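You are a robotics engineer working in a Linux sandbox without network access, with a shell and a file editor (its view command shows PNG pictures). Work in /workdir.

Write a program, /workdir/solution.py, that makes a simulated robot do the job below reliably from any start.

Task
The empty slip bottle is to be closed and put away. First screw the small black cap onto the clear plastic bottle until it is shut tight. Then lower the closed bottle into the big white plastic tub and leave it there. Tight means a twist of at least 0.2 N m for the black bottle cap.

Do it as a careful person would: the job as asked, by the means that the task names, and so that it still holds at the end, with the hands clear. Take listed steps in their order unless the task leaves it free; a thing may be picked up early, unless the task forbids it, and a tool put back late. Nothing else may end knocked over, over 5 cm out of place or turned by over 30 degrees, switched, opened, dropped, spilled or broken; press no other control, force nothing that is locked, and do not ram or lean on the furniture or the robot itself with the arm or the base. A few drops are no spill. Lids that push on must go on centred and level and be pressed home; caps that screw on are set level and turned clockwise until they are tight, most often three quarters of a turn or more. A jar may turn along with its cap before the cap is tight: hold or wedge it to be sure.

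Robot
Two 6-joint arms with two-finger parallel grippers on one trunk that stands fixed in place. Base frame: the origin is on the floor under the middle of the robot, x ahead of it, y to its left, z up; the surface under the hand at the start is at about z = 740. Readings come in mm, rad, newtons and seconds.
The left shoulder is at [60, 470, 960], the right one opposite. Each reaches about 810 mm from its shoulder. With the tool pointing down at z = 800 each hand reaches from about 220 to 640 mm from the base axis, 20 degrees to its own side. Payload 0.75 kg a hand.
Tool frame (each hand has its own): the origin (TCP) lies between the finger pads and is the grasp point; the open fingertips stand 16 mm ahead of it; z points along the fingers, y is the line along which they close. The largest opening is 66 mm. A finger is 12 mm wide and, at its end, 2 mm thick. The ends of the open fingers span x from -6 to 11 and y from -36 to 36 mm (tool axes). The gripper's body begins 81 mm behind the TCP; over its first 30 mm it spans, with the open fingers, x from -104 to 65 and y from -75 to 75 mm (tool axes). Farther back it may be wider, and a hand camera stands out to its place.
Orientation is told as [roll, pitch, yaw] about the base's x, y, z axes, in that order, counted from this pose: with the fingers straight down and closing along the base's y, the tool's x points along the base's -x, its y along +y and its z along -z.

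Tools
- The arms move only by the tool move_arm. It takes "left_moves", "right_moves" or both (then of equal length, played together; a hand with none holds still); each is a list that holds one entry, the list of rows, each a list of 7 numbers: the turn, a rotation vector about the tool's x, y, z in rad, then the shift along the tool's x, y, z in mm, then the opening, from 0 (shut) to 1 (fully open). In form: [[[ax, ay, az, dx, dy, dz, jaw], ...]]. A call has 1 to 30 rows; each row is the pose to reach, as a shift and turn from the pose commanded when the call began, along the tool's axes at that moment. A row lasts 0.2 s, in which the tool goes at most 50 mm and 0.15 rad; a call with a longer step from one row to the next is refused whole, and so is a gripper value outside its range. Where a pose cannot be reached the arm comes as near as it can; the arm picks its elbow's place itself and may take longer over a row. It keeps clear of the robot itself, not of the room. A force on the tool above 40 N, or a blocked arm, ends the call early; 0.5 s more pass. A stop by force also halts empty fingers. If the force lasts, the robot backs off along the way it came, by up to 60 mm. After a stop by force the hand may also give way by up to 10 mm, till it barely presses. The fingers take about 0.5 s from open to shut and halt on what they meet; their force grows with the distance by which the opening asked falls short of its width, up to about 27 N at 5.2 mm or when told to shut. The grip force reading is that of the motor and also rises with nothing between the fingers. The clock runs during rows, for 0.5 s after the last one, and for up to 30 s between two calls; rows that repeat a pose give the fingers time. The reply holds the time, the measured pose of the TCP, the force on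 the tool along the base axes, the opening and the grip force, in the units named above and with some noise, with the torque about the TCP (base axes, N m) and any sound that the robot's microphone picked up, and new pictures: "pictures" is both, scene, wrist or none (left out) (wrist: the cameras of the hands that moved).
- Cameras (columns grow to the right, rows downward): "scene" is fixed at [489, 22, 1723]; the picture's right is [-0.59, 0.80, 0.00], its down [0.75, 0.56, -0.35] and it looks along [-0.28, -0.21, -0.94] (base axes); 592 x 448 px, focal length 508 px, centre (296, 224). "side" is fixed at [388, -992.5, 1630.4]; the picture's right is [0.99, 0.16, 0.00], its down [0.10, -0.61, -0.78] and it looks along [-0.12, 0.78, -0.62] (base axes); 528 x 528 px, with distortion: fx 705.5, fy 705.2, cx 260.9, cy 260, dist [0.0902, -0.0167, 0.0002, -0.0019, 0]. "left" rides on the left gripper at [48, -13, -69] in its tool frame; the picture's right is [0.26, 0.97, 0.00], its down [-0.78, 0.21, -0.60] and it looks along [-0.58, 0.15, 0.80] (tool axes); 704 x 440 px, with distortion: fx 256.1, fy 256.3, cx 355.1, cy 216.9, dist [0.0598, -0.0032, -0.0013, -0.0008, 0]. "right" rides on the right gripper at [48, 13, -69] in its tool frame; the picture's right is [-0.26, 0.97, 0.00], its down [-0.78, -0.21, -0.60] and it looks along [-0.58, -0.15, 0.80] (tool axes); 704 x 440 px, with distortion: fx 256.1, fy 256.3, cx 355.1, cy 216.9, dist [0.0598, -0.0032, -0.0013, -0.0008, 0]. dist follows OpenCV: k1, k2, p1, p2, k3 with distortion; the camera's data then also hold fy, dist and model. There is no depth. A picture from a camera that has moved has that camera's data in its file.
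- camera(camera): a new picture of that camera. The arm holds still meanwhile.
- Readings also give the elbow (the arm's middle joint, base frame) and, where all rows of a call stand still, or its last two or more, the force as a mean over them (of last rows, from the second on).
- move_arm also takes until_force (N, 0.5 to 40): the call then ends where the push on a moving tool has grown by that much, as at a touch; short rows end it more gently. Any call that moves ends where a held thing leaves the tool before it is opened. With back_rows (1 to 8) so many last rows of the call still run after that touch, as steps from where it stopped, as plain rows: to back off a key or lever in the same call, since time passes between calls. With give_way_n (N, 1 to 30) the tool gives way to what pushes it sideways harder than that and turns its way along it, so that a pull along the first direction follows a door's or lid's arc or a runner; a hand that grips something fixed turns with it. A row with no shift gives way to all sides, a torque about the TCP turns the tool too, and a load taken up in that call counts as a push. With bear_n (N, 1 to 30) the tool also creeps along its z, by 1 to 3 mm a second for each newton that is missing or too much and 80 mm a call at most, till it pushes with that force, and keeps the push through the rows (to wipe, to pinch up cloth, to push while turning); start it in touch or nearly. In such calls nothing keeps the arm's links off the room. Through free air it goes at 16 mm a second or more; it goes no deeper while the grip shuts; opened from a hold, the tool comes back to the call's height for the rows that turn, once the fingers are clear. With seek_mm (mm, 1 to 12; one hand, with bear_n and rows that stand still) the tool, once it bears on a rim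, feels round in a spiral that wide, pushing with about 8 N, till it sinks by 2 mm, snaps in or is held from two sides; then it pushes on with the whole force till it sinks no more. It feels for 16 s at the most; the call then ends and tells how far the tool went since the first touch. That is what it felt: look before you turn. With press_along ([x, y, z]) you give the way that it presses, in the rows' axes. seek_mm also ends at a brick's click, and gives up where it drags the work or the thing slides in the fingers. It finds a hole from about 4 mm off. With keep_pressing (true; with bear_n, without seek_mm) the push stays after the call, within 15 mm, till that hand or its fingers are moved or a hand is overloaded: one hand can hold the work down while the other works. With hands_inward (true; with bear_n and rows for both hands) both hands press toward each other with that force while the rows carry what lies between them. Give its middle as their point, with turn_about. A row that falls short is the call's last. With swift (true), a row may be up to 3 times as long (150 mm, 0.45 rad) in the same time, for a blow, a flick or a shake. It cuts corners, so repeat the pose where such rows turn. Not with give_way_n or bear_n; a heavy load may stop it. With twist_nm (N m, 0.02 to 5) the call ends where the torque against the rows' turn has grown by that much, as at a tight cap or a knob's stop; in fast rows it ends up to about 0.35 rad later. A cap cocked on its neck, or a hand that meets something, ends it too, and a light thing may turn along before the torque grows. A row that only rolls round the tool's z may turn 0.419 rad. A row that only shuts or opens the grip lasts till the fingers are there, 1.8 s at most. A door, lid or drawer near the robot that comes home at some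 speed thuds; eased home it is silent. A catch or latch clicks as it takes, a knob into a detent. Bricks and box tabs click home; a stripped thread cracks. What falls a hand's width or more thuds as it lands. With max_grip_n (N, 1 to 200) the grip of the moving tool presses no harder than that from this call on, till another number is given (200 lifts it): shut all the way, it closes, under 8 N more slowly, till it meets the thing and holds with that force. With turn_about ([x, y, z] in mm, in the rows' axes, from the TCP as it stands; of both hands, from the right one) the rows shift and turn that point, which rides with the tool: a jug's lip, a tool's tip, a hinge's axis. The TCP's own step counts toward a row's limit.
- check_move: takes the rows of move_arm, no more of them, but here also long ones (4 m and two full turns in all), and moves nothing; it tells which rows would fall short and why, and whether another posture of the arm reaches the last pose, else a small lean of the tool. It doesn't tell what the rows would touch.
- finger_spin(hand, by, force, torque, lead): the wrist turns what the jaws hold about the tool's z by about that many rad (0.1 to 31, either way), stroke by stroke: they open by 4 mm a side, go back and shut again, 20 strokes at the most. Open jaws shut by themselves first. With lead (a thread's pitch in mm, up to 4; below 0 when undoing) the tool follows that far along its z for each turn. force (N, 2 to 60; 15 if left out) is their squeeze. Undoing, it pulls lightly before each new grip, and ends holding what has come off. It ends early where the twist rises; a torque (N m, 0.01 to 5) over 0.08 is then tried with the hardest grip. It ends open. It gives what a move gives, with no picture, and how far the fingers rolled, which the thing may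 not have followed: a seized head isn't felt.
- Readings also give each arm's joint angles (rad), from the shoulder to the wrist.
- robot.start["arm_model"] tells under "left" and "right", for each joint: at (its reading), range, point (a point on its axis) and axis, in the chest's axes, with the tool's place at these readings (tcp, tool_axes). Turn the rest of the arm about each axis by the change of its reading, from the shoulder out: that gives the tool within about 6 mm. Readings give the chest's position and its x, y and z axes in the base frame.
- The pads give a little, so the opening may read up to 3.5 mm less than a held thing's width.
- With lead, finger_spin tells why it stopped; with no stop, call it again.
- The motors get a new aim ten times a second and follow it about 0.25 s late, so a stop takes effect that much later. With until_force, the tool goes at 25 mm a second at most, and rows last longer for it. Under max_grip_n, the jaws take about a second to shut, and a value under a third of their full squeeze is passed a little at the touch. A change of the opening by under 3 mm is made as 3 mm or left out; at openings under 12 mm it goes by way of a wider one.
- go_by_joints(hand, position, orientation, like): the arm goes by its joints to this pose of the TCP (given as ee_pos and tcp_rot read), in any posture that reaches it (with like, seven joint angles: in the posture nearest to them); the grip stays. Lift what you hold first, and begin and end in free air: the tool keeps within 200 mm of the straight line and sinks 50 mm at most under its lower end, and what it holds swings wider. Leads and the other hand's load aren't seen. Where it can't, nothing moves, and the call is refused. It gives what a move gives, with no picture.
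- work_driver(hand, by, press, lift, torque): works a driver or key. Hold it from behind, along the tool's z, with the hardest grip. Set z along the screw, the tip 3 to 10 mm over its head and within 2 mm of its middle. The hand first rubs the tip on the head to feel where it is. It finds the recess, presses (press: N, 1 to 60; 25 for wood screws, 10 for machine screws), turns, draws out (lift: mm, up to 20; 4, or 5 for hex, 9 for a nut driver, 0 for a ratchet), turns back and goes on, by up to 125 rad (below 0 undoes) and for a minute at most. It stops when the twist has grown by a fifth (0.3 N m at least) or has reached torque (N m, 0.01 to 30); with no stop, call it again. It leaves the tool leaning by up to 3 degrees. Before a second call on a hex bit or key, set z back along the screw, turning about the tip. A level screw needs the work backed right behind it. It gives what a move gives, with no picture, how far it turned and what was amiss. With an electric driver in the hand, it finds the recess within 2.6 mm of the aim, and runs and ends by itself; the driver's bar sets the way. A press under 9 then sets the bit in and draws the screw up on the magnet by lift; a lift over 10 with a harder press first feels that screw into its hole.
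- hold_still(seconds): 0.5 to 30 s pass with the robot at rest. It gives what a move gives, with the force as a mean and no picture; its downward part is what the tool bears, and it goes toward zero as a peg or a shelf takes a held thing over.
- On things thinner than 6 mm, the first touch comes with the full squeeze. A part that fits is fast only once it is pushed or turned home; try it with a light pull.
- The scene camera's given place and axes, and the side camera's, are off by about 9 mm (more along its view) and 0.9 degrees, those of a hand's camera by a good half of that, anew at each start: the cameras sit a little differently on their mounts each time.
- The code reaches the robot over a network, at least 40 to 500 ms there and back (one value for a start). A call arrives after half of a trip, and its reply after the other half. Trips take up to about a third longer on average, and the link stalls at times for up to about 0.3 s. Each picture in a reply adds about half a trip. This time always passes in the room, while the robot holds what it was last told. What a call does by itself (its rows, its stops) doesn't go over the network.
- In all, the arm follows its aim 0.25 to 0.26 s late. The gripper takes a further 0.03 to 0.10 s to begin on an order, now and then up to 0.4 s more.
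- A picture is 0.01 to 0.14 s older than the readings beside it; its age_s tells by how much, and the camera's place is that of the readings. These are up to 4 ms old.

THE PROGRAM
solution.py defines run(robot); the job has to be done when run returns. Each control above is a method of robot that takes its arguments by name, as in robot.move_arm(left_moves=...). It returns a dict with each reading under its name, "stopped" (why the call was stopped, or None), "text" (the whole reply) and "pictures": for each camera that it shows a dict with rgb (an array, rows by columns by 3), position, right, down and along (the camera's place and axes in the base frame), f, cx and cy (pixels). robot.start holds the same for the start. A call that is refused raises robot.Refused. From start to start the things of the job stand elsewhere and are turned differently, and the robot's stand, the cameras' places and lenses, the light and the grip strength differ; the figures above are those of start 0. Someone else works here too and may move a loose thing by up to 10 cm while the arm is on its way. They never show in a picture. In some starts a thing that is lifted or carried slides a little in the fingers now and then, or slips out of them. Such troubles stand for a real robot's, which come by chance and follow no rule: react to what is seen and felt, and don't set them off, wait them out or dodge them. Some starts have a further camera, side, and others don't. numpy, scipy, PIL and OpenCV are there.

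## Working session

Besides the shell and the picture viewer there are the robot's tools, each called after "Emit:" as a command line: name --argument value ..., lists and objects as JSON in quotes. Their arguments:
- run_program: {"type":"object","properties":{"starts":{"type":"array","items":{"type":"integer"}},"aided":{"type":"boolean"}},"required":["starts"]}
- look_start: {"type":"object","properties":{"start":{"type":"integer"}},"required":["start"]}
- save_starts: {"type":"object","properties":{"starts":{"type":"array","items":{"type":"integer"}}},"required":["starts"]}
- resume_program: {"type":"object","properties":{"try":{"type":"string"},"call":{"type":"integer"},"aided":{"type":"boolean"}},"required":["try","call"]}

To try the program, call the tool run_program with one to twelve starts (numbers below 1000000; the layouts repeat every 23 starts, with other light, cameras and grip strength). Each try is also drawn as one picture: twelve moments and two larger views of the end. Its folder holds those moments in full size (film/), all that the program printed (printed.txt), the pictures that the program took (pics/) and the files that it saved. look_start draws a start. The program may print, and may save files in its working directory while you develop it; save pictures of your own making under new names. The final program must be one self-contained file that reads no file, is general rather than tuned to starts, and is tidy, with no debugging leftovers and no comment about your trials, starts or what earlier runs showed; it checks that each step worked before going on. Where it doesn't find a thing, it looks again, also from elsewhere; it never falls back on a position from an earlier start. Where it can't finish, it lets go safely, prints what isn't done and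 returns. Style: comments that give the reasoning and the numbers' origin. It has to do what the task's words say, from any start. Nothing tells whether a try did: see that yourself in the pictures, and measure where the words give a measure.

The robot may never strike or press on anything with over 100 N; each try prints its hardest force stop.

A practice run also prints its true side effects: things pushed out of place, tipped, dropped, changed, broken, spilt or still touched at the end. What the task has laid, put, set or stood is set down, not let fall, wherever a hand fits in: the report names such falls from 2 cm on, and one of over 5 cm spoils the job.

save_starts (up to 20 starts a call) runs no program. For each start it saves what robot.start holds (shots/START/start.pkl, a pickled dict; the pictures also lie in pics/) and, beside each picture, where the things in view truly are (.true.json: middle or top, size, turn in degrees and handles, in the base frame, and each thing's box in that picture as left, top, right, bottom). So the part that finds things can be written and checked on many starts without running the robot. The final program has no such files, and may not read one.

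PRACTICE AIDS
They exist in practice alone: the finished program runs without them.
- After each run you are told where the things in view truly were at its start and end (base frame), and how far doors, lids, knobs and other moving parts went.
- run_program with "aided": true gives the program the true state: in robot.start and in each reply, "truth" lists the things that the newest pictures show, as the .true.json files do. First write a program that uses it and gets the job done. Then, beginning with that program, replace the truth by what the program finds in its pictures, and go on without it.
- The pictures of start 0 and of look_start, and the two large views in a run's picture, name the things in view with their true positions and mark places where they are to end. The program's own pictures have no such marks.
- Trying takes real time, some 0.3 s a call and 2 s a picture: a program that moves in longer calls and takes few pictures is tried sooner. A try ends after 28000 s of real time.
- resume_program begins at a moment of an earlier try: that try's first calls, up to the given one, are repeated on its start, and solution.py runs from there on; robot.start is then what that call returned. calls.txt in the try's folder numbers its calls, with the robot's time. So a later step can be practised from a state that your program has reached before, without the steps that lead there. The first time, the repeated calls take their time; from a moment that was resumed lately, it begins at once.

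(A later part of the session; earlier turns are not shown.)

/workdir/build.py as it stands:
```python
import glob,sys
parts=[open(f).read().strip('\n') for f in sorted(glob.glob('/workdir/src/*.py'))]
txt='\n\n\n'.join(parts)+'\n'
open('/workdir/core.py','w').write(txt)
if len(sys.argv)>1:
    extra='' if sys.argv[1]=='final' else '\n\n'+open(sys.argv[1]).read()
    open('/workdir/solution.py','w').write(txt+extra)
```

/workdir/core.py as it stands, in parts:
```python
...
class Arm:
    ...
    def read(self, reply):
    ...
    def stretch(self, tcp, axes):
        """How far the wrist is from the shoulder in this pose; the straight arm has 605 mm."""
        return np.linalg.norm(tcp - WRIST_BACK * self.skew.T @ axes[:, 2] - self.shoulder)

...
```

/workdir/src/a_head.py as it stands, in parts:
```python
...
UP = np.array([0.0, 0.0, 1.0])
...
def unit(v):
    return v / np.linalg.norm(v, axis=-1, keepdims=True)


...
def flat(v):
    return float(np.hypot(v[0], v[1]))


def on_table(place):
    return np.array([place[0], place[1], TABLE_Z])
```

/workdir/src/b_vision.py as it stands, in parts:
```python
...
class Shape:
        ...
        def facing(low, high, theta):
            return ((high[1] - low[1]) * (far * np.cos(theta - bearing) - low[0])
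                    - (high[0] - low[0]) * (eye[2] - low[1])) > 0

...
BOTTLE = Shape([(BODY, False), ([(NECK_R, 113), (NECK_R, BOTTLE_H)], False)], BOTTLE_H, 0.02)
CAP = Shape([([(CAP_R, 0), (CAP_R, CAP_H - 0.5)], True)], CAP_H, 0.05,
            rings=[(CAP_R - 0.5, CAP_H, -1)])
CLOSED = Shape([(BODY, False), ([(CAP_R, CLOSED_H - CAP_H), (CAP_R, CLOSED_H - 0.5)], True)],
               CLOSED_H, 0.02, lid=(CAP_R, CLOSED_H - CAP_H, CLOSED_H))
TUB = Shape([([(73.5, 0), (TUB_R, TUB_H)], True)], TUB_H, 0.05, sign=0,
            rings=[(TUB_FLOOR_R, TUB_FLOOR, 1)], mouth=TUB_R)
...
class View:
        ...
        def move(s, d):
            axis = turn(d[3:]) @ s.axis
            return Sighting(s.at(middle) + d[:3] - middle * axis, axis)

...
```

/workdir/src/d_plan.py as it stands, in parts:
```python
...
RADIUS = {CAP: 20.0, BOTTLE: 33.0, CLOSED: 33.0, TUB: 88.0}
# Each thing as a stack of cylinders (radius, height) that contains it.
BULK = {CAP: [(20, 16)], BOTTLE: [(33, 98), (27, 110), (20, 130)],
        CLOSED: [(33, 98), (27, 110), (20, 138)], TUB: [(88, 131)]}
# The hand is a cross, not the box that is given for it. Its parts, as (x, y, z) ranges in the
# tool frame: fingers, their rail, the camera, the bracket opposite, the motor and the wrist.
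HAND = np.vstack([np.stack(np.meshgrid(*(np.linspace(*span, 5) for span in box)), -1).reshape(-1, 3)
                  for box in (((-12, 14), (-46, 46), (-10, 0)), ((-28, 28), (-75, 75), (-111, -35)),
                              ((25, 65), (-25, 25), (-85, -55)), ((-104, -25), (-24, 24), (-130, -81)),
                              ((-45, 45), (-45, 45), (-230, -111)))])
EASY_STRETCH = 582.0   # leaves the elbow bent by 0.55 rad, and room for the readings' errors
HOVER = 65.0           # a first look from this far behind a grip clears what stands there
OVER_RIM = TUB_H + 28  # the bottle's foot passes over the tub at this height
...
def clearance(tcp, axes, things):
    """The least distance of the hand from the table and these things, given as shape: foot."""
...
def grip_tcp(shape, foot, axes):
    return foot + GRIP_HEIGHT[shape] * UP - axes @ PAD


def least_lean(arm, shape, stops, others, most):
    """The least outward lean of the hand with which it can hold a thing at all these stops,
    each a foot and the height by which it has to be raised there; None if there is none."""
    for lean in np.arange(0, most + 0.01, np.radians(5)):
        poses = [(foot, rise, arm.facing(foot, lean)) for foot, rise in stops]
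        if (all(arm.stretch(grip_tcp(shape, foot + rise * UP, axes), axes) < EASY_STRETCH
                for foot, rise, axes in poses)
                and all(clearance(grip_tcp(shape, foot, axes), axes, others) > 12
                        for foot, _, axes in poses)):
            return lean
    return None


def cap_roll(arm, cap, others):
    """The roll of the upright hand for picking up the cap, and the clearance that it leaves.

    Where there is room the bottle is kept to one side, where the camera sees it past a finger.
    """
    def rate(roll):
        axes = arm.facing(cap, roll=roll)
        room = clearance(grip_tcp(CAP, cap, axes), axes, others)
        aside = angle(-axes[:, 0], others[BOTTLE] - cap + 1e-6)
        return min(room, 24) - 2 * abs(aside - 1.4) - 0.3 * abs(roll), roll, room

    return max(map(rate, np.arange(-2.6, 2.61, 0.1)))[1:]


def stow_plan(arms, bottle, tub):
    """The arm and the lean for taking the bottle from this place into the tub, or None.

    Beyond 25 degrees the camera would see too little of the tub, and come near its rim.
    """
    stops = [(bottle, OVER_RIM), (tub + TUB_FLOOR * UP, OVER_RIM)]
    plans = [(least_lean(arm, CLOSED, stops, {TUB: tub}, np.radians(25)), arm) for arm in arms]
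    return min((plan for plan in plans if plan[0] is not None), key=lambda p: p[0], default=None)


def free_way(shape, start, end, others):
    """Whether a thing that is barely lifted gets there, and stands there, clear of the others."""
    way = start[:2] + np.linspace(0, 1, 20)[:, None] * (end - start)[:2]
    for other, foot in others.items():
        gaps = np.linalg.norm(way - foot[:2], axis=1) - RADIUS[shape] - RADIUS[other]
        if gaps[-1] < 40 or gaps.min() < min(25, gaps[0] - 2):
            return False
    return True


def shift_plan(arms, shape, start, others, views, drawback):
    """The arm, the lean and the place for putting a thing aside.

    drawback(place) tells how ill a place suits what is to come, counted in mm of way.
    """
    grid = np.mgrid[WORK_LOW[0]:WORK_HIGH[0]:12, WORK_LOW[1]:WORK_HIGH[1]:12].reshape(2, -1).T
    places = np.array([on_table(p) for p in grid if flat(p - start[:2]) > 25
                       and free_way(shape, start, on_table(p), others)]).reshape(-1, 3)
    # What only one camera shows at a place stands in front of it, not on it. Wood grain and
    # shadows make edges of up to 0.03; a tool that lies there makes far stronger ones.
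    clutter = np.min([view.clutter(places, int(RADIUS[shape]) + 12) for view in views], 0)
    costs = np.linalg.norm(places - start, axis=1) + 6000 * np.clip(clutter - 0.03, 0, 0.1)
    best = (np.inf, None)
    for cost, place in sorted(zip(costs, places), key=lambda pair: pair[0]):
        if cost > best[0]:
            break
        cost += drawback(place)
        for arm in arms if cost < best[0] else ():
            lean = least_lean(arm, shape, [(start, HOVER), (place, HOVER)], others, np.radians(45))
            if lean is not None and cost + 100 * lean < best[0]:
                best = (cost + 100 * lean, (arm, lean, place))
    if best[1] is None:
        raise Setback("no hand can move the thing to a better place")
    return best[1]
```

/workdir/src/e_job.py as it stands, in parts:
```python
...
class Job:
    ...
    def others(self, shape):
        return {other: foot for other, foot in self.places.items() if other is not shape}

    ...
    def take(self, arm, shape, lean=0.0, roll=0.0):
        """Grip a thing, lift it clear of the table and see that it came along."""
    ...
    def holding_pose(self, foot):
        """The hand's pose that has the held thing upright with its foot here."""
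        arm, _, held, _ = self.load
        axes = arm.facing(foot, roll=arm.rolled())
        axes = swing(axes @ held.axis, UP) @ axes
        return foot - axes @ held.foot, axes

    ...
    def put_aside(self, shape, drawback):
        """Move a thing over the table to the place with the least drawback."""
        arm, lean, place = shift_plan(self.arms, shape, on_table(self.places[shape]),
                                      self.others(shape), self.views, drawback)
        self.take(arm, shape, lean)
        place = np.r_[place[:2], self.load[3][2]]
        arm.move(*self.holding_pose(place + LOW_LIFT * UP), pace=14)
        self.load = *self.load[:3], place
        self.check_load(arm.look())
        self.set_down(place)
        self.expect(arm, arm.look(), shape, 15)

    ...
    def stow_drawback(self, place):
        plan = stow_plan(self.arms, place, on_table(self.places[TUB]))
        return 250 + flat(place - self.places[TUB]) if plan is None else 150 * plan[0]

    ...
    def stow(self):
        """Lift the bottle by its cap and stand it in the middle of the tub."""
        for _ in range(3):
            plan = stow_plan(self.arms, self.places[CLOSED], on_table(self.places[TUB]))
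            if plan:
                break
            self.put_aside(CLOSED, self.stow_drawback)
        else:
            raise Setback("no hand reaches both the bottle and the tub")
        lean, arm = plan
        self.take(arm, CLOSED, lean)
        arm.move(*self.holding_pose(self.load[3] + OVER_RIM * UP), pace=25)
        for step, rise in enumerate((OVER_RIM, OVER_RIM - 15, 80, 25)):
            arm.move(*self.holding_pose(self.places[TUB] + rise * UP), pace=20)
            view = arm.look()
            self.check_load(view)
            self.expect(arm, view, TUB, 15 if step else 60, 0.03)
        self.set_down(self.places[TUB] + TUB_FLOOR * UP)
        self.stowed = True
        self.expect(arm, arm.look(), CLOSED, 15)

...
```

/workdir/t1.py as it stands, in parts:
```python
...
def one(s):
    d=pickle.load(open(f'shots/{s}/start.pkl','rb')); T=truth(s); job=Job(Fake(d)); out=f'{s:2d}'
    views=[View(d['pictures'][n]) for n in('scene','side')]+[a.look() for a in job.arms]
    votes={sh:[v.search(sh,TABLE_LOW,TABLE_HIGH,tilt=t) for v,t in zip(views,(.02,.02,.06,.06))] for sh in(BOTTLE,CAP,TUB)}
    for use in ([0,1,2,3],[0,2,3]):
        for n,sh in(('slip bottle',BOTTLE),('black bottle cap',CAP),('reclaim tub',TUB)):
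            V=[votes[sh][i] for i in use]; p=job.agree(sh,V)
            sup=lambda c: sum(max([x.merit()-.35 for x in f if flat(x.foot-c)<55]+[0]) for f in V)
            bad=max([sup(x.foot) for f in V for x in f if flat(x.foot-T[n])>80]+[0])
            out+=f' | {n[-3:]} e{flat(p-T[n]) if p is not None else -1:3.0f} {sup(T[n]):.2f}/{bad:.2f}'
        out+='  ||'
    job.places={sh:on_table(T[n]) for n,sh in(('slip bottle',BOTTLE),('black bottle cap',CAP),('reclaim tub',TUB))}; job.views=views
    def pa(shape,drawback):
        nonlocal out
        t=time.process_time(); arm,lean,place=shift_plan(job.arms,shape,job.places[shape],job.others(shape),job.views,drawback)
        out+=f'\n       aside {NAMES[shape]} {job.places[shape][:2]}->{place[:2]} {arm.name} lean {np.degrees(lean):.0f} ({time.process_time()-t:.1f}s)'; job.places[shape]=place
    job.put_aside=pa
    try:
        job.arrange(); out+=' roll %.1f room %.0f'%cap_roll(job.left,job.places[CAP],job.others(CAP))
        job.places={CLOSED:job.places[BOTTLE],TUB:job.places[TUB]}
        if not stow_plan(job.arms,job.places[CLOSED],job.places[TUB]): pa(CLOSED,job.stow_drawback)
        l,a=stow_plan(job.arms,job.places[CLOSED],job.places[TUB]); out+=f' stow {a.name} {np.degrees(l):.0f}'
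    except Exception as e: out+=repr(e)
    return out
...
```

View /workdir/start0/pics/000_scene.png

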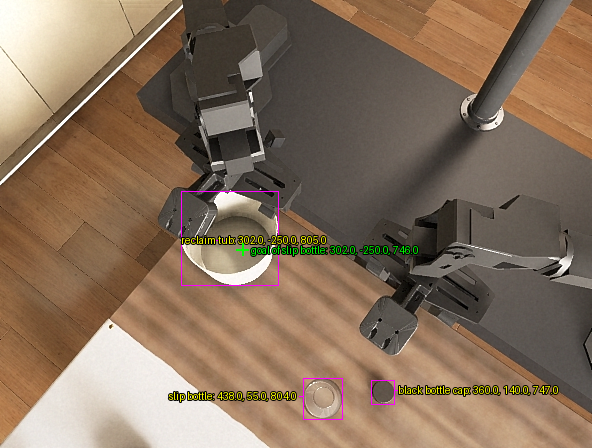

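View /workdir/start0/pics/000_side.png

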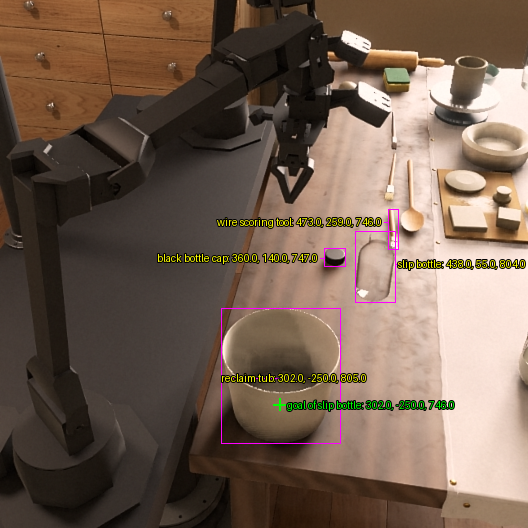

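```bash
cd /workdir && python3 - <<'EOF'
import re
p='src/d_plan.py'; s=open(p).read()
s=s.replace('''# Each thing as a stack of cylinders (radius, height) that contains it.
BULK = {CAP: [(20, 16)], BOTTLE: [(33, 98), (27, 110), (20, 130)],
        CLOSED: [(33, 98), (27, 110), (20, 138)], TUB: [(88, 131)]}
# The hand is a cross, not the box that is given for it. Its parts, as (x, y, z) ranges in the
# tool frame: fingers, their rail, the camera, the bracket opposite, the motor and the wrist.
HAND = np.vstack([np.stack(np.meshgrid(*(np.linspace(*span, 5) for span in box)), -1).reshape(-1, 3)
                  for box in (((-12, 14), (-46, 46), (-10, 0)), ((-28, 28), (-75, 75), (-111, -35)),
                              ((25, 65), (-25, 25), (-85, -55)), ((-104, -25), (-24, 24), (-130, -81)),
                              ((-45, 45), (-45, 45), (-230, -111)))])
''','''# Each thing as a stack of cylinders (radius, height) that contains it.
BULK = {CAP: [(20, 16)], BOTTLE: [(33, 98), (27, 110), (20, 130)],
        CLOSED: [(33, 98), (27, 110), (20, 138)], TUB: [(88, 131)]}
# The hand is a cross, not the box that is given for it. Its parts, as (x, y, z) ranges in the
# tool frame: fingers, their rail, the camera, the bracket opposite, the motor and the wrist.
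HAND_PARTS = [((-10, 12), (-42, 42), (-35, 16)), ((-28, 28), (-75, 75), (-111, -35)),
              ((25, 65), (-25, 25), (-85, -55)), ((-104, -25), (-24, 24), (-130, -81)),
              ((-45, 45), (-45, 45), (-230, -111))]
HAND = np.vstack([np.stack(np.meshgrid(*(np.linspace(*span, 5) for span in box)), -1).reshape(-1, 3)
                  for box in HAND_PARTS])
''')
a=s.index('def least_lean'); b=s.index('def cap_roll')
s=s[:a]+'''def posture(arm, shape, stands, lifts, others, most):
    """The lean and the roll with which a hand can hold a thing both where it stands and where
    it is lifted to, as near to upright as may be; None if there are none."""
    for lean in np.arange(0, most + 0.01, np.radians(5)):
        for roll in (0, 0.5, -0.5, 1, -1, 1.5, -1.5):
            def pose(foot):
                axes = arm.facing(foot, lean, roll)
                return grip_tcp(shape, foot, axes), axes

            if all(arm.stretch(*pose(foot)) < EASY_STRETCH for foot in lifts):
                if all(clearance(*pose(foot), others) > 12 for foot in stands):
                    return lean, roll
            elif roll == 0:   # leaning to a side reaches still less far
                break
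    return None


'''+s[b:]
a=s.index('def stow_plan'); b=s.index('def free_way')
s=s[:a]+'''def before_tub(bottle, tub):
    """Where the bottle's foot has to be as high as the rim: 35 mm before it gets there."""
    way = (bottle - tub) * [1, 1, 0]
    return tub + unit(way) * min(flat(way), RADIUS[TUB] + RADIUS[CLOSED] + 35) + OVER_RIM * UP


def stow_plan(arms, bottle, tub):
    """The arm and its posture for taking the bottle from this place into the tub, or None.

    Leaning by over 25 degrees, the camera would see too little of the tub and come near its rim.
    """
    lifts = [bottle + HOVER * UP, before_tub(bottle, tub), tub + OVER_RIM * UP]
    plans = [(arm, posture(arm, CLOSED, [bottle], lifts, {TUB: tub}, np.radians(25)))
             for arm in arms]
    return min((plan for plan in plans if plan[1]), key=lambda plan: plan[1][0], default=None)


'''+s[b:]
s=s.replace('''    """The arm, the lean and the place for putting a thing aside.''','''    """The arm, its posture and the place for putting a thing aside.''')
s=s.replace('''            lean = least_lean(arm, shape, [(start, HOVER), (place, HOVER)], others, np.radians(45))
            if lean is not None and cost + 100 * lean < best[0]:
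                best = (cost + 100 * lean, (arm, lean, place))
''','''            ends = np.array([start, place])
            hold = posture(arm, shape, ends, ends + HOVER * UP, others, np.radians(45))
            if hold and cost + 100 * hold[0] < best[0]:
                best = (cost + 100 * hold[0], (arm, hold, place))
''')
open(p,'w').write(s)
p='src/e_job.py'; s=open(p).read()
s=s.replace('''        arm, lean, place = shift_plan(self.arms, shape, on_table(self.places[shape]),
                                      self.others(shape), self.views, drawback)
        self.take(arm, shape, lean)
''','''        arm, hold, place = shift_plan(self.arms, shape, on_table(self.places[shape]),
                                      self.others(shape), self.views, drawback)
        self.take(arm, shape, *hold)
''')
s=s.replace("150 * plan[0]","150 * plan[1][0]")
s=s.replace('''        lean, arm = plan
        self.take(arm, CLOSED, lean)
        arm.move(*self.holding_pose(self.load[3] + OVER_RIM * UP), pace=25)
''','''        arm, hold = plan
        self.take(arm, CLOSED, *hold)
        arm.move(*self.holding_pose(before_tub(self.load[3], on_table(self.places[TUB]))), pace=25)
''')
open(p,'w').write(s)
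s=open('t1.py').read()
s=s.replace("arm,lean,place=shift_plan","arm,(lean,roll),place=shift_plan").replace("lean {np.degrees(lean):.0f} (","lean {np.degrees(lean):.0f} roll {roll} (").replace("l,a=stow_plan(job.arms,job.places[CLOSED],job.places[TUB]); out+=f' stow {a.name} {np.degrees(l):.0f}'","a,l=stow_plan(job.arms,job.places[CLOSED],job.places[TUB]); out+=f' stow {a.name} {np.degrees(l[0]):.0f} {l[1]}'")
s=s.replace("    votes={sh","    if 0: votes={sh").replace("for use in ([0,1,2,3],[0,2,3]):","for use in ():")
open('t2.py','w').write(s)
EOF
python3 build.py wrap.py && OMP_NUM_THREADS=1 python3 t2.py
```

```text
 0
       aside bottle [438.  55.]->[327.   8.] left lean 5 roll 0 (0.2s) roll 0.4 room 26 stow right 0 0
 1
       aside bottle [284.  92.]->[279.   8.] left lean 0 roll 0 (0.1s) roll 0.1 room 44 stow right 0 0
 2 roll -0.7 room 24
       aside bottle [494. 180.]->[399.  80.] left lean 0 roll 0 (0.1s) stow right 25 0
 3
       aside bottle [443. -17.]->[327.   8.] right lean 15 roll 0 (0.1s) roll 0.4 room 26 stow right 0 0
 4 roll -1.3 room 20 stow right 15 0
 5
       aside bottle [258. -48.]->[255. -16.] right lean 0 roll 0 (0.3s) roll -0.3 room 26 stow right 0 0
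 6
       aside bottle [354. -43.]->[279.  20.] right lean 0 roll 0 (0.1s) roll 0.1 room 36 stow right 10 0
 7
       aside bottle [350. -14.]->[255.   8.] right lean 0 roll 0 (0.1s) roll -0.1 room 25 stow right 0 0
 8
       aside bottle [391. -11.]->[291.  32.] right lean 5 roll 0 (0.1s) roll -0.3 room 24 stow right 0 0
 9
       aside bottle [285.  96.]->[279.   8.] left lean 0 roll 0 (0.1s) roll 0.1 room 44 stow right 0 0
10
       aside bottle [484.  96.]->[399.  56.] left lean 5 roll 0 (0.2s) roll 0.9 room 30 stow right 25 0
11 roll 0.2 room 42 stow right 0 0
12
       aside bottle [498. -19.]->[351.  20.] right lean 20 roll 0 (0.2s) roll 0.2 room 25 stow right 5 0
13
       aside bottle [400. 170.]->[399.  92.] left lean 0 roll 0 (0.1s) roll 1.5 room 24 stow left 10 0
14
       aside bottle [266. 109.]->[303.  44.] left lean 0 roll 0 (0.1s) roll 0.6 room 35 stow right 5 0
15
       aside bottle [414. -69.]->[303.   8.] right lean 0 roll 0 (0.1s) roll -0.2 room 26 stow right 0 0
16
       aside bottle [352. -24.]->[279.  32.] right lean 0 roll 0 (0.1s) roll 0.0 room 25 stow right 15 0
17
       aside bottle [425. -44.]->[255. -28.] right lean 5 roll 0 (0.2s) roll -0.1 room 25 stow right 0 0
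18 roll 0.2 room 29 stow right 0 0
19
       aside bottle [494. 100.]->[399.  56.] left lean 5 roll 0 (0.1s) roll 0.9 room 30 stow right 20 0
20 roll -0.3 room 23 stow right 10 0
21 roll -1.0 room 32
       aside bottle [440. 135.]->[363.  80.] left lean 0 roll 0 (0.1s) stow right 20 0
22 roll -0.1 room 28 stow right 0 0
8.36413860321045
```

Emit:
run_program --starts '[18,3]' --aided true

```text
start 18: the program ran to its end; ended at 173 s after 108 calls; force stops 0; side effects: none; picture: runs/012_start18/film.png
truly, at the start (base frame, mm): slip bottle middle [304.0, 11.0, 804.0], turned 85.0 degrees; reclaim tub middle [320.0, -218.0, 805.0], turned -88.0 degrees; black bottle cap middle [360.0, 140.0, 747.0], turned -90.0 degrees; wire scoring tool middle [473.0, 259.0, 746.0], turned -86.0 degrees
truly, at the end (base frame, mm): slip bottle middle [320.0, -218.0, 808.0], turned -115.0 degrees; reclaim tub middle [320.0, -218.0, 805.0], turned -88.0 degrees; black bottle cap middle [320.0, -218.0, 869.0], turned -144.0 degrees; slip brush middle [468.0, 470.0, 746.0], turned -93.0 degrees; wire scoring tool middle [473.0, 259.0, 746.0], turned -86.0 degrees; wooden spoon middle [512.0, 400.0, 747.0], turned -89.0 degrees
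skew [1.9 2. ] tcp [302.5  11.8 899.8] rel -28 bot [300.0, 12.0, 804.0] y-88 t0 cap [300.0, 12.0, 865.0] t0
  cal r [ 52.4  17.7 -75.1] 0.99
  [85] r spot CLO [302.5  10.6 736. ] tool [  0.7  -2.6 136.7] tilt [0.  0.1] s0.89/1.00 skew [2.  1.9] tcp [300.4  12.1 872.7] rel -28 bot [300.0, 12.0, 804.0] y-88 t0 cap [300.0, 12.0, 865.0] t0
  [87] r spot CLO [302.7  10.5 735.7] tool [ -2.9  -1.7 135.1] tilt [-0.3 -0.5] s0.90/1.00 skew [2.  1.9] tcp [299.8  10.  870.9] rel -28 bot [300.0, 12.0, 804.0] y-88 t0 cap [300.0, 12.0, 865.0] t0
  [89] r spot CLO [302.7  10.7 735.7] tool [ -1.4  -3.8 138. ] tilt [-0.2 -0.3] s0.90/1.00 skew [1.9 1.9] tcp [298.4  12.1 873.7] rel -28 bot [300.0, 12.0, 804.0] y-88 t0 cap [300.0, 12.0, 865.0] t0
  [90] grip r 0 -> 38.1 33.2N
  [92] load CLO tool [ -1.3  -3.5 138.1] tilt [ 1.4 -0.1] s0.89/0.79 w38.1
  [95] load CLO tool [ -1.4  -3.7 137.6] tilt [ 1.6 -0.1] s0.88/0.79 w38.1
  [95] r spot TUB [ 320.9 -220.5  739. ] tool [  8.7  -3.8 298.7] tilt [1.9 0.9] s0.67/0.66 skew [2.6 1.7] tcp [ 327.7 -222.5 1037.8] rel -28 bot [326.0, -218.0, 969.0] y-110 t1 cap [325.0, -219.0, 1029.0] t1
  [97] load CLO tool [ -1.5  -3.6 137.6] tilt [ 1.5 -0.2] s0.86/0.79 w38.1
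  [97] r spot TUB [ 321.5 -220.5  738.8] tool [ -0.5  -8.4 283.3] tilt [1.7 0.2] s0.68/0.71 skew [2.5 1.6] tcp [ 320.3 -221.5 1022.2] rel -28 bot [318.0, -218.0, 953.0] y-110 t1 cap [317.0, -218.0, 1013.0] t1
  [99] load CLO tool [ -3.   -2.2 138. ] tilt [ 0.9 -0.8] s0.74/0.78 w38.1
  [99] r spot TUB [ 321.6 -220.9  737.6] tool [ -1.7  -6.8 220.1] tilt [ 1.6 -0.3] s0.68/0.57 skew [2.4 1.6] tcp [ 320.8 -220.6  957.8] rel -28 bot [318.0, -217.0, 889.0] y-112 t0 cap [318.0, -217.0, 949.0] t0
  [101] load CLO tool [ -4.1  -2.1 138.1] tilt [ 0.7 -1.3] s0.69/0.79 w38.1
  [101] r spot TUB [ 322.4 -221.6  736.7] tool [ -3.3  -2.5 164.3] tilt [ 0.4 -0.5] s0.67/0.52 skew [1.9 1.1] tcp [ 320.2 -221.7  901.1] rel -28 bot [318.0, -219.0, 832.0] y-113 t1 cap [318.0, -218.0, 892.0] t1
[101] t=160.1 set_down [[322.36, -221.57, 743.74]] {}
  [103] sink True miss [ 1.8  1.6 -4.2] F [-3.  -2.8 22. ]
  [104] bear 0 F [-1.9 -2.6 -3.5] tcp [ 322.8 -219.8  877.9] leads [[-5.0, -26.0, -8.0, -5.0, -2.0, -3.0], [-1.0, 13.0, 5.0, 3.0, 4.0, 6.0]]
  [105] grip r 66.0 -> 66.0 0.1N
  [107] r spot CLO [ 323.3 -222.1  738.7] tool [ -2.6  -0.6 184.9] tilt [ 0.3 -1.2] s0.69/1.00 skew [0.9 1.5] tcp [ 324.4 -221.5  923.6] rel -29 bot [320.0, -218.0, 808.0] y-115 t0 cap [320.0, -218.0, 869.0] t0
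END cpu 23 sounds []

start 3: the program ran to its end; ended at 482 s after 293 calls; force stops 0; side effects: none; picture: runs/012_start3/film.png
truly, at the start (base frame, mm): slip bottle middle [443.0, -17.0, 804.0], turned -27.0 degrees; reclaim tub middle [407.0, -242.0, 805.0], turned 6.0 degrees; black bottle cap middle [360.0, 140.0, 747.0], turned -90.0 degrees; wire scoring tool middle [473.0, 259.0, 746.0], turned -86.0 degrees
truly, at the end (base frame, mm): slip bottle middle [409.0, -242.0, 808.0], turned -146.0 degrees; reclaim tub middle [407.0, -242.0, 805.0], turned 6.0 degrees; black bottle cap middle [409.0, -242.0, 869.0], turned -93.0 degrees; slip brush middle [468.0, 470.0, 746.0], turned -93.0 degrees; wooden spoon middle [512.0, 400.0, 747.0], turned -89.0 degrees; wire scoring tool middle [473.0, 259.0, 746.0], turned -86.0 degrees
-4.2 199.6] tilt [-0.1 14.6] s0.92/0.87 skew [ 0.2 -2.8] tcp [344.1  23.6 939.6] rel 53 bot [349.0, 35.0, 804.0] y-141 t0 cap [349.0, 35.0, 865.0] t0
  [270] r spot CLO [353.1  29.6 736.6] tool [ 35.6   1.5 159.7] tilt [ 0.1 15.2] s0.84/0.92 skew [ 0.2 -2.7] tcp [350.8  21.8 900. ] rel 53 bot [349.0, 35.0, 804.0] y-141 t0 cap [349.0, 35.0, 865.0] t0
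  [272] r spot CLO [352.6  29.3 737.3] tool [ 36.5   4.2 133.6] tilt [-0.7 15.2] s0.80/0.89 skew [ 0.1 -2.5] tcp [354.7  27.8 875.9] rel 53 bot [349.0, 35.0, 804.0] y-141 t0 cap [349.0, 35.0, 865.0] t0
  [274] r spot CLO [353.   29.3 737.2] tool [ 33.4   0.1 131.9] tilt [-0.4 15. ] s0.81/0.95 skew [ 0.3 -2.6] tcp [351.1  27.8 873.2] rel 53 bot [349.0, 35.0, 804.0] y-141 t0 cap [349.0, 35.0, 865.0] t0
  [275] grip r 0 -> 38.5 33.1N
  [277] load CLO tool [ 32.3  -1.7 131. ] tilt [ 0.7 14.8] s0.81/0.82 w38.5
  [280] load CLO tool [ 32.6  -1.3 131.6] tilt [ 0.5 15.1] s0.72/0.83 w38.5
  [280] r spot TUB [ 402.4 -247.5  736. ] tool [ 78.3  -1.7 287.3] tilt [-0.4 13.2] s0.52/0.53 skew [-1.5 -1.3] tcp [ 408.2 -238.2 1033.6] rel 53 bot [410.0, -236.0, 966.0] y-164 t2 cap [409.0, -234.0, 1027.0] t2
  [282] load CLO tool [ 30.1  -0.7 132.6] tilt [ 0.1 14. ] s0.67/0.83 w38.5
  [282] r spot TUB [ 401.9 -248.   735.5] tool [ 70.3  -6.1 272.2] tilt [ 0.8 14.7] s0.51/0.50 skew [-2. -1.] tcp [ 399.  -247.5 1016.7] rel 53 bot [402.0, -243.0, 949.0] y-163 t2 cap [400.0, -243.0, 1010.0] t2
  [284] load CLO tool [ 29.9  -0.5 132.9] tilt [-0.  13.9] s0.60/0.83 w38.5
  [284] r spot TUB [ 404.8 -247.2  736.1] tool [ 48.8  -4.  212.3] tilt [ 0.3 14.5] s0.53/0.49 skew [-1.8 -1. ] tcp [ 398.1 -249.3  953.8] rel 53 bot [400.0, -245.0, 886.0] y-159 t1 cap [399.0, -245.0, 946.0] t1
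  [286] load CLO tool [ 30.2  -0.8 134.2] tilt [ 0.1 14.3] s0.53/0.84 w38.5
  [286] r spot TUB [ 407.2 -245.4  737. ] tool [ 38.9  -1.7 155.9] tilt [ 0.1 15.8] s0.56/0.52 skew [-0.6 -2. ] tcp [ 402.3 -248.6  897.6] rel 53 bot [404.0, -243.0, 830.0] y-154 t1 cap [403.0, -243.0, 890.0] t1
[286] t=467.4 set_down [[407.25, -245.43, 744.03]] {}
  [288] sink True miss [ 4.6  2.6 -4.9] F [ 5.4  1.2 16.2]
  [289] bear 0 F [ 2.6  1.3 -1.3] tcp [ 409.  -245.6  876.8] leads [[-3.0, -25.0, -10.0, -5.0, -3.0, -4.0], [1.0, 6.0, 4.0, -1.0, 7.0, -4.0]]
  [290] grip r 66.0 -> 66.0 0.1N
  [292] r spot CLO None tcp [ 403.  -255.8  923.1] rel 53 bot [409.0, -242.0, 808.0] y-146 t0 cap [409.0, -242.0, 869.0] t0
Setback: the bottle is not where it was seen before
END cpu 46 sounds []
```

```bash
cd /workdir && cut -c1-215 runs/012_start18/printed.txt | head -75
```

```text
  cal l [ 49.1 -18.8 -73.2] 0.88
  cal r [ 52.5  17.4 -75.3] 0.92
[6] survey {'BOT': [311.0, 11.0], 'TUB': [330.0, -223.0], 'CAP': [369.0, 140.0]} [('bottle', [304.0, 11.0]), ('tub', [320.0, -218.0]), ('cap', [360.0, 140.0])]
[6] t=5.5 set_cap [] {}
[6] t=5.5 take ['left', 'CAP'] {'roll': np.float64(0.2000000000000024)}
[6] t=5.5 reach_for ['left', 'CAP', 0.0, 0.2] {}
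  cal l [ 49.1 -18.9 -73.3] 0.90
  [9] l spot BOT [298.8  24.3 736.6] tool [  -3.8 -130.9  196.8] tilt [-1.3  2.1] s0.71/0.79 skew [-2.  -0.9] tcp [368.6 140.8 930.1] rel -175 bot [304.0, 11.0, 804.0] y85 t0 cap [360.0, 140.0, 747.0] t0
  [9] l spot CAP [365.6 146.5 734.8] tool [ 13.6   7.4 194.8] tilt [-1.3  2.3] s0.66/1.00 skew [-2.1 -1.1] tcp [368.6 140.8 930.1] rel -175 bot [304.0, 11.0, 804.0] y85 t0 cap [360.0, 140.0, 747.0] t0
  cal l [ 49.1 -18.9 -73.4] 0.90
  [11] l spot BOT [297.3  21.5 732.7] tool [ -17.1 -140.   112.6] tilt [-0.1 -0.3] s0.78/0.35 skew [-1.8 -1. ] tcp [365.2 145.3 845.1] rel -175 bot [304.0, 11.0, 804.0] y85 t0 cap [360.0, 140.0, 747.0] t0
  [11] l spot CAP [363.3 146.2 736.7] tool [  1.2   0.3 108.4] tilt [-0.3 -0.5] s0.75/1.00 skew [-1.9 -0.7] tcp [365.2 145.3 845.1] rel -175 bot [304.0, 11.0, 804.0] y85 t0 cap [360.0, 140.0, 747.0] t0
  cal l [ 49.1 -18.9 -73.3] 0.89
  [13] l spot BOT None tcp [363.8 144.  789.2] rel -175 bot [304.0, 11.0, 804.0] y85 t0 cap [360.0, 140.0, 747.0] t0
  [13] l spot CAP [362.6 145.9 736.4] tool [ 1.1  1.7 52.8] tilt [-0.9 -1. ] s0.79/1.00 skew [-1.9  0.5] tcp [363.8 144.  789.2] rel -175 bot [304.0, 11.0, 804.0] y85 t0 cap [360.0, 140.0, 747.0] t0
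  [15] l spot BOT None tcp [361.6 145.8 756.3] rel -175 bot [304.0, 11.0, 804.0] y85 t0 cap [360.0, 140.0, 747.0] t0
  [15] l spot CAP [363.5 145.9 736.2] tool [-1.8  0.9 20.1] tilt [ 0.9 -0.8] s0.78/1.00 skew [-0.5  0.5] tcp [361.6 145.8 756.3] rel -175 bot [304.0, 11.0, 804.0] y85 t0 cap [360.0, 140.0, 747.0] t0
  [16] grip l 0 -> 38.4 32.8N
  [18] load CAP tool [-2.2  0.  20. ] tilt [ 0.3 -1. ] s0.86/0.74 w38.4
  [22] load CAP tool [-3.3  0.  19.5] tilt [4.5 3. ] s0.79/0.74 w38.1
  [22] l spot BOT [309.3  17.6 734.4] tool [ -5.8 -10.1 193.8] tilt [ 0.2 -2.6] s0.85/0.78 skew [-3.2  0.5] tcp [299.7  19.  928.3] rel -37 bot [304.0, 11.0, 804.0] y85 t0 cap [293.0, 15.0, 921.0] t4
  [24] load CAP tool [-3.1 -0.1 19.3] tilt [5.1 3.6] s0.78/0.74 w38.1
  [24] l spot BOT [309.6  18.5 735.1] tool [ -4.9   1.1 172.3] tilt [-0.5 -0. ] s0.84/0.70 skew [-3.2  0.2] tcp [310.   13.7 907.5] rel -38 bot [304.0, 11.0, 804.0] y85 t0 cap [304.0, 10.0, 900.0] t2
  [26] load CAP tool [-3.   0.  19.1] tilt [4.7 3.8] s0.79/0.74 w38.1
  [26] l spot BOT [309.7  18.5 735.2] tool [ -4.4   0.9 164.6] tilt [-0.2 -0.2] s0.86/0.69 skew [-3.1  0.1] tcp [310.5  14.9 899.9] rel -37 bot [304.0, 11.0, 804.0] y85 t0 cap [304.0, 11.0, 892.0] t2
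  [28] load CAP tool [-3.  -0.  19.2] tilt [5.  3.5] s0.79/0.74 w38.1
  [28] l spot BOT [309.6  18.2 735.1] tool [ -2.1   0.3 152.3] tilt [-0.   0.2] s0.85/0.65 skew [-3.2  0.1] tcp [310.1  15.7 887.4] rel -37 bot [304.0, 11.0, 804.0] y85 t0 cap [304.0, 12.0, 880.0] t1
  [29] sink True miss [ 0.9 -1.8 -0.3] F [  8.1 -15.4  14.7]
  [30] bear 12.0 F [ 1.8 -2.5 15.1] tcp [311.1  13.  875.9] leads [[-2.0, -24.0, -3.0, -5.0, -6.0, -2.0], [2.0, 9.0, 10.0, 0.0, -0.0, 1.0]]
  [31] load CAP tool [-3.1 -0.1 18.9] tilt [5.6 2.6] s0.78/0.74 w38.1
  [31] l spot BOT [310.8  16.  734.6] tool [ -5.    0.3 141.3] tilt [-0.2 -0.8] s0.88/0.55 skew [-3.4  0.1] tcp [311.1  13.  875.9] rel -37 bot [305.0, 9.0, 804.0] y85 t0 cap [305.0, 9.0, 868.0] t0
[31] t=61.9 run_down [] {}
  [32] roll 2.21 T 0.08 F [-0.3 -0.5 13.6] tcp [309.8  13.1 875.8] w38.1 rel -71 bot [305.0, 9.0, 804.0] y85 t0 cap [305.0, 9.0, 868.0] t0
  [33] roll 1.61 T 0.10 F [-4.2  6.  11.6] tcp [309.4  13.2 875.4] w38.1 rel -103 bot [306.0, 8.0, 804.0] y83 t0 cap [306.0, 8.0, 868.0] t0
  [34] roll 1.01 T 0.12 F [-2.8  4.4 11.9] tcp [309.7  13.6 875.1] w38.1 rel -135 bot [307.0, 7.0, 804.0] y81 t0 cap [307.0, 7.0, 867.0] t0
  [35] roll 0.42 T 0.08 F [ 2.8 -6.4 14.9] tcp [310.4  14.4 874.4] w38.1 rel -167 bot [307.0, 6.0, 804.0] y78 t0 cap [307.0, 6.0, 867.0] t1
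  [36] roll -0.19 T 0.09 F [-3.7  5.9 10.8] tcp [311.1  14.8 874.4] w38.1 rel 160 bot [307.0, 6.0, 805.0] y77 t1 cap [306.0, 5.0, 867.0] t1
  [37] roll -0.79 T 0.03 F [-1.   2.7 11.5] tcp [312.1  14.8 874.3] w38.1 rel 126 bot [306.0, 5.0, 805.0] y76 t1 cap [306.0, 5.0, 867.0] t1
  [38] roll -1.39 T 0.04 F [-2.4  5.6  9.6] tcp [312.5  14.3 874. ] w38.1 rel 94 bot [305.0, 5.0, 805.0] y74 t1 cap [305.0, 6.0, 866.0] t1
  [39] roll -1.99 T 0.06 F [-1.5  0.5  9.3] tcp [311.2  13.7 873.7] w38.1 rel 64 bot [303.0, 6.0, 805.0] y69 t1 cap [303.0, 7.0, 866.0] t1
  [40] roll -2.59 T 0.03 F [ 2.9 -7.2 12. ] tcp [309.8  13.2 873. ] w38.1 rel 33 bot [302.0, 7.0, 805.0] y66 t0 cap [302.0, 8.0, 865.0] t0
  [41] roll -2.80 T 0.06 F [ 3.8 -9.2 12.5] tcp [309.3  12.8 872.7] w38.1 rel 22 bot [302.0, 8.0, 804.0] y65 t0 cap [301.0, 8.0, 865.0] t0
  [42] bear 0 F [ 1.2 -2.4  0.1] tcp [309.3  12.6 872.5] leads [[-2.0, -24.0, -3.0, -5.0, -6.0, -2.0], [2.0, 9.0, 10.0, 0.0, -0.0, 1.0]]
  [43] grip l 66.0 -> 66.0 0.1N
[44] t=76.5 tighten [] {}
[44] t=76.5 reach_for ['left', 'CLO'] {'roll': 2.8}
  [47] l spot CLO [306.5  14.1 734.8] tool [ -5.6   2.8 197.1] tilt [ 0.2 -0.7] s0.86/1.00 skew [-3.5  0.6] tcp [310.3  11.5 931.9] rel 21 bot [302.0, 7.0, 804.0] y65 t0 cap [302.0, 7.0, 865.0] t0
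  [49] l spot CLO [306.8  14.6 735.2] tool [ -0.1   1.3 165.4] tilt [-0.3  0.1] s0.87/1.00 skew [-3.2  0.4] tcp [307.3  14.3 900.6] rel 21 bot [302.0, 7.0, 804.0] y65 t0 cap [302.0, 7.0, 865.0] t0
  [51] l spot CLO [306.9  14.6 735.6] tool [ -0.1  -0.3 138.1] tilt [ 0.1 -0.2] s0.86/1.00 skew [-3.3  0.4] tcp [306.7  14.8 873.7] rel 21 bot [302.0, 7.0, 804.0] y65 t0 cap [302.0, 7.0, 865.0] t0
  [52] grip l 0 -> 38.7 32.8N
  [53] bear 21.0 F [-2.4  6.4 18.2] tcp [306.8  15.2 873.2] leads [[-2.0, -28.0, -6.0, -5.0, -5.0, -2.0], [3.0, 10.0, 9.0, 0.0, 5.0, 5.0]]
  [54] roll 2.64 T 0.11 F [ 2.7 -5.  21.1] tcp [306.8  15.4 873.1] w38.7 rel 10 bot [301.0, 8.0, 804.0] y65 t0 cap [301.0, 8.0, 865.0] t0
  [55] roll 2.44 T 0.12 F [ 2.3 -3.1 20.6] tcp [306.9  15.4 873. ] w38.7 rel -1 bot [301.0, 8.0, 804.0] y65 t0 cap [301.0, 8.0, 865.0] t0
  [56] roll 2.24 T 0.15 F [ 2.5 -5.5 21.6] tcp [307.   15.5 872.8] w38.7 rel -11 bot [301.0, 8.0, 804.0] y64 t0 cap [301.0, 8.0, 865.0] t0
  [57] roll 2.05 T 0.28 F [-4.1  6.3 17.6] tcp [307.   15.5 872.8] w38.7 rel -20 bot [301.0, 8.0, 804.0] y62 t0 cap [300.0, 8.0, 865.0] t0
  [58] roll 1.85 T 0.25 F [-2.3  6.9 17.7] tcp [306.9  15.4 872.8] w38.7 rel -21 bot [300.0, 8.0, 804.0] y51 t0 cap [300.0, 8.0, 865.0] t0
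  [59] roll 1.65 T 0.35 F [ 4.7 -9.2 22. ] tcp [307.1  15.3 872.8] w38.7 rel -23 bot [300.0, 8.0, 804.0] y42 t0 cap [300.0, 8.0, 864.0] t0
  [60] roll 1.45 T 0.32 F [ 3.  -6.  21.4] tcp [307.2  15.1 872.7] w38.7 rel -24 bot [300.0, 8.0, 804.0] y32 t0 cap [300.0, 8.0, 864.0] t0
  [61] bear 21.0 F [-1.6  5.3 19.2] tcp [307.1  15.  872.8] leads [[-2.0, -28.0, -6.0, -5.0, -5.0, -2.0], [3.0, 10.0, 9.0, 0.0, 5.0, 5.0]]
  [62] roll 1.28 T 0.27 F [-3.   2.2 18.9] tcp [306.9  15.  872.8] w38.7 rel -24 bot [300.0, 8.0, 804.0] y21 t0 cap [300.0, 8.0, 864.0] t0
  [63] roll 1.07 T 0.29 F [ 4.  -7.8 21.8] tcp [307.3  15.2 872.7] w38.7 rel -24 bot [300.0, 8.0, 804.0] y10 t0 cap [300.0, 8.0, 864.0] t0
  [64] roll 0.88 T 0.23 F [-3.8  7.4 18. ] tcp [307.4  15.6 872.8] w38.7 rel -25 bot [301.0, 9.0, 804.0] y-1 t0 cap [300.0, 9.0, 864.0] t0
  [65] roll 0.67 T 0.25 F [  4.7 -10.8  23.8] tcp [307.9  15.3 872.4] w38.7 rel -25 bot [301.0, 9.0, 804.0] y-12 t0 cap [301.0, 9.0, 864.0] t0
  [66] roll 0.48 T 0.29 F [-6.6 13.7 15.8] tcp [307.8  15.5 872.5] w38.7 rel -25 bot [301.0, 9.0, 804.0] y-23 t0 cap [301.0, 9.0, 864.0] t0
  [67] roll 0.28 T 0.28 F [ 3.1 -7.2 21.7] tcp [307.8  15.2 872.4] w38.7 rel -25 bot [301.0, 9.0, 804.0] y-35 t0 cap [301.0, 9.0, 864.0] t0
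  [68] roll 0.08 T 0.29 F [ 3.5 -6.8 22.2] tcp [306.9  15.4 872.6] w38.7 rel -25 bot [301.0, 9.0, 804.0] y-46 t0 cap [301.0, 9.0, 864.0] t0
  [69] bear 25.0 F [ 1.7 -0.9 23.1] tcp [306.9  15.5 872.6] leads [[-2.0, -28.0, -6.0, -5.0, -5.0, -2.0], [3.0, 10.0, 9.0, 0.0, 5.0, 5.0]]
  [70] roll -0.10 T 0.21 F [-3.8  5.2 20.6] tcp [306.5  15.4 872.6] w38.7 rel -26 bot [300.0, 9.0, 804.0] y-55 t0 cap [300.0, 10.0, 864.0] t0
  [71] roll -0.30 T 0.32 F [  8.9 -16.5  29. ] tcp [306.3  15.7 872.5] w38.7 rel -27 bot [300.0, 10.0, 804.0] y-66 t0 cap [300.0, 10.0, 864.0] t0
  [72] roll -0.49 T 0.38 F [  6.8 -14.2  27.3] tcp [306.   16.1 872.7] w38.7 rel -28 bot [300.0, 10.0, 804.0] y-76 t0 cap [300.0, 10.0, 864.0] t0
  [73] roll -0.70 T 0.42 F [  7.1 -13.9  28.8] tcp [306.   16.  872.7] w38.7 rel -29 bot [300.0, 10.0, 804.0] y-87 t0 cap [300.0, 10.0, 864.0] t0
  [74] bear 0 F [-5.5 11.4 -4.4] tcp [305.1  16.9 872.9] leads [[-2.0, -28.0, -6.0, -5.0, -5.0, -2.0], [3.0, 10.0, 9.0, 0.0, 5.0, 5.0]]
  [75] grip l 66.0 -> 65.7 0.1N
twist 0.30 N m, cap at 117.0 mm, tilt 3.0
[77] t=118.2 stow [] {}
```

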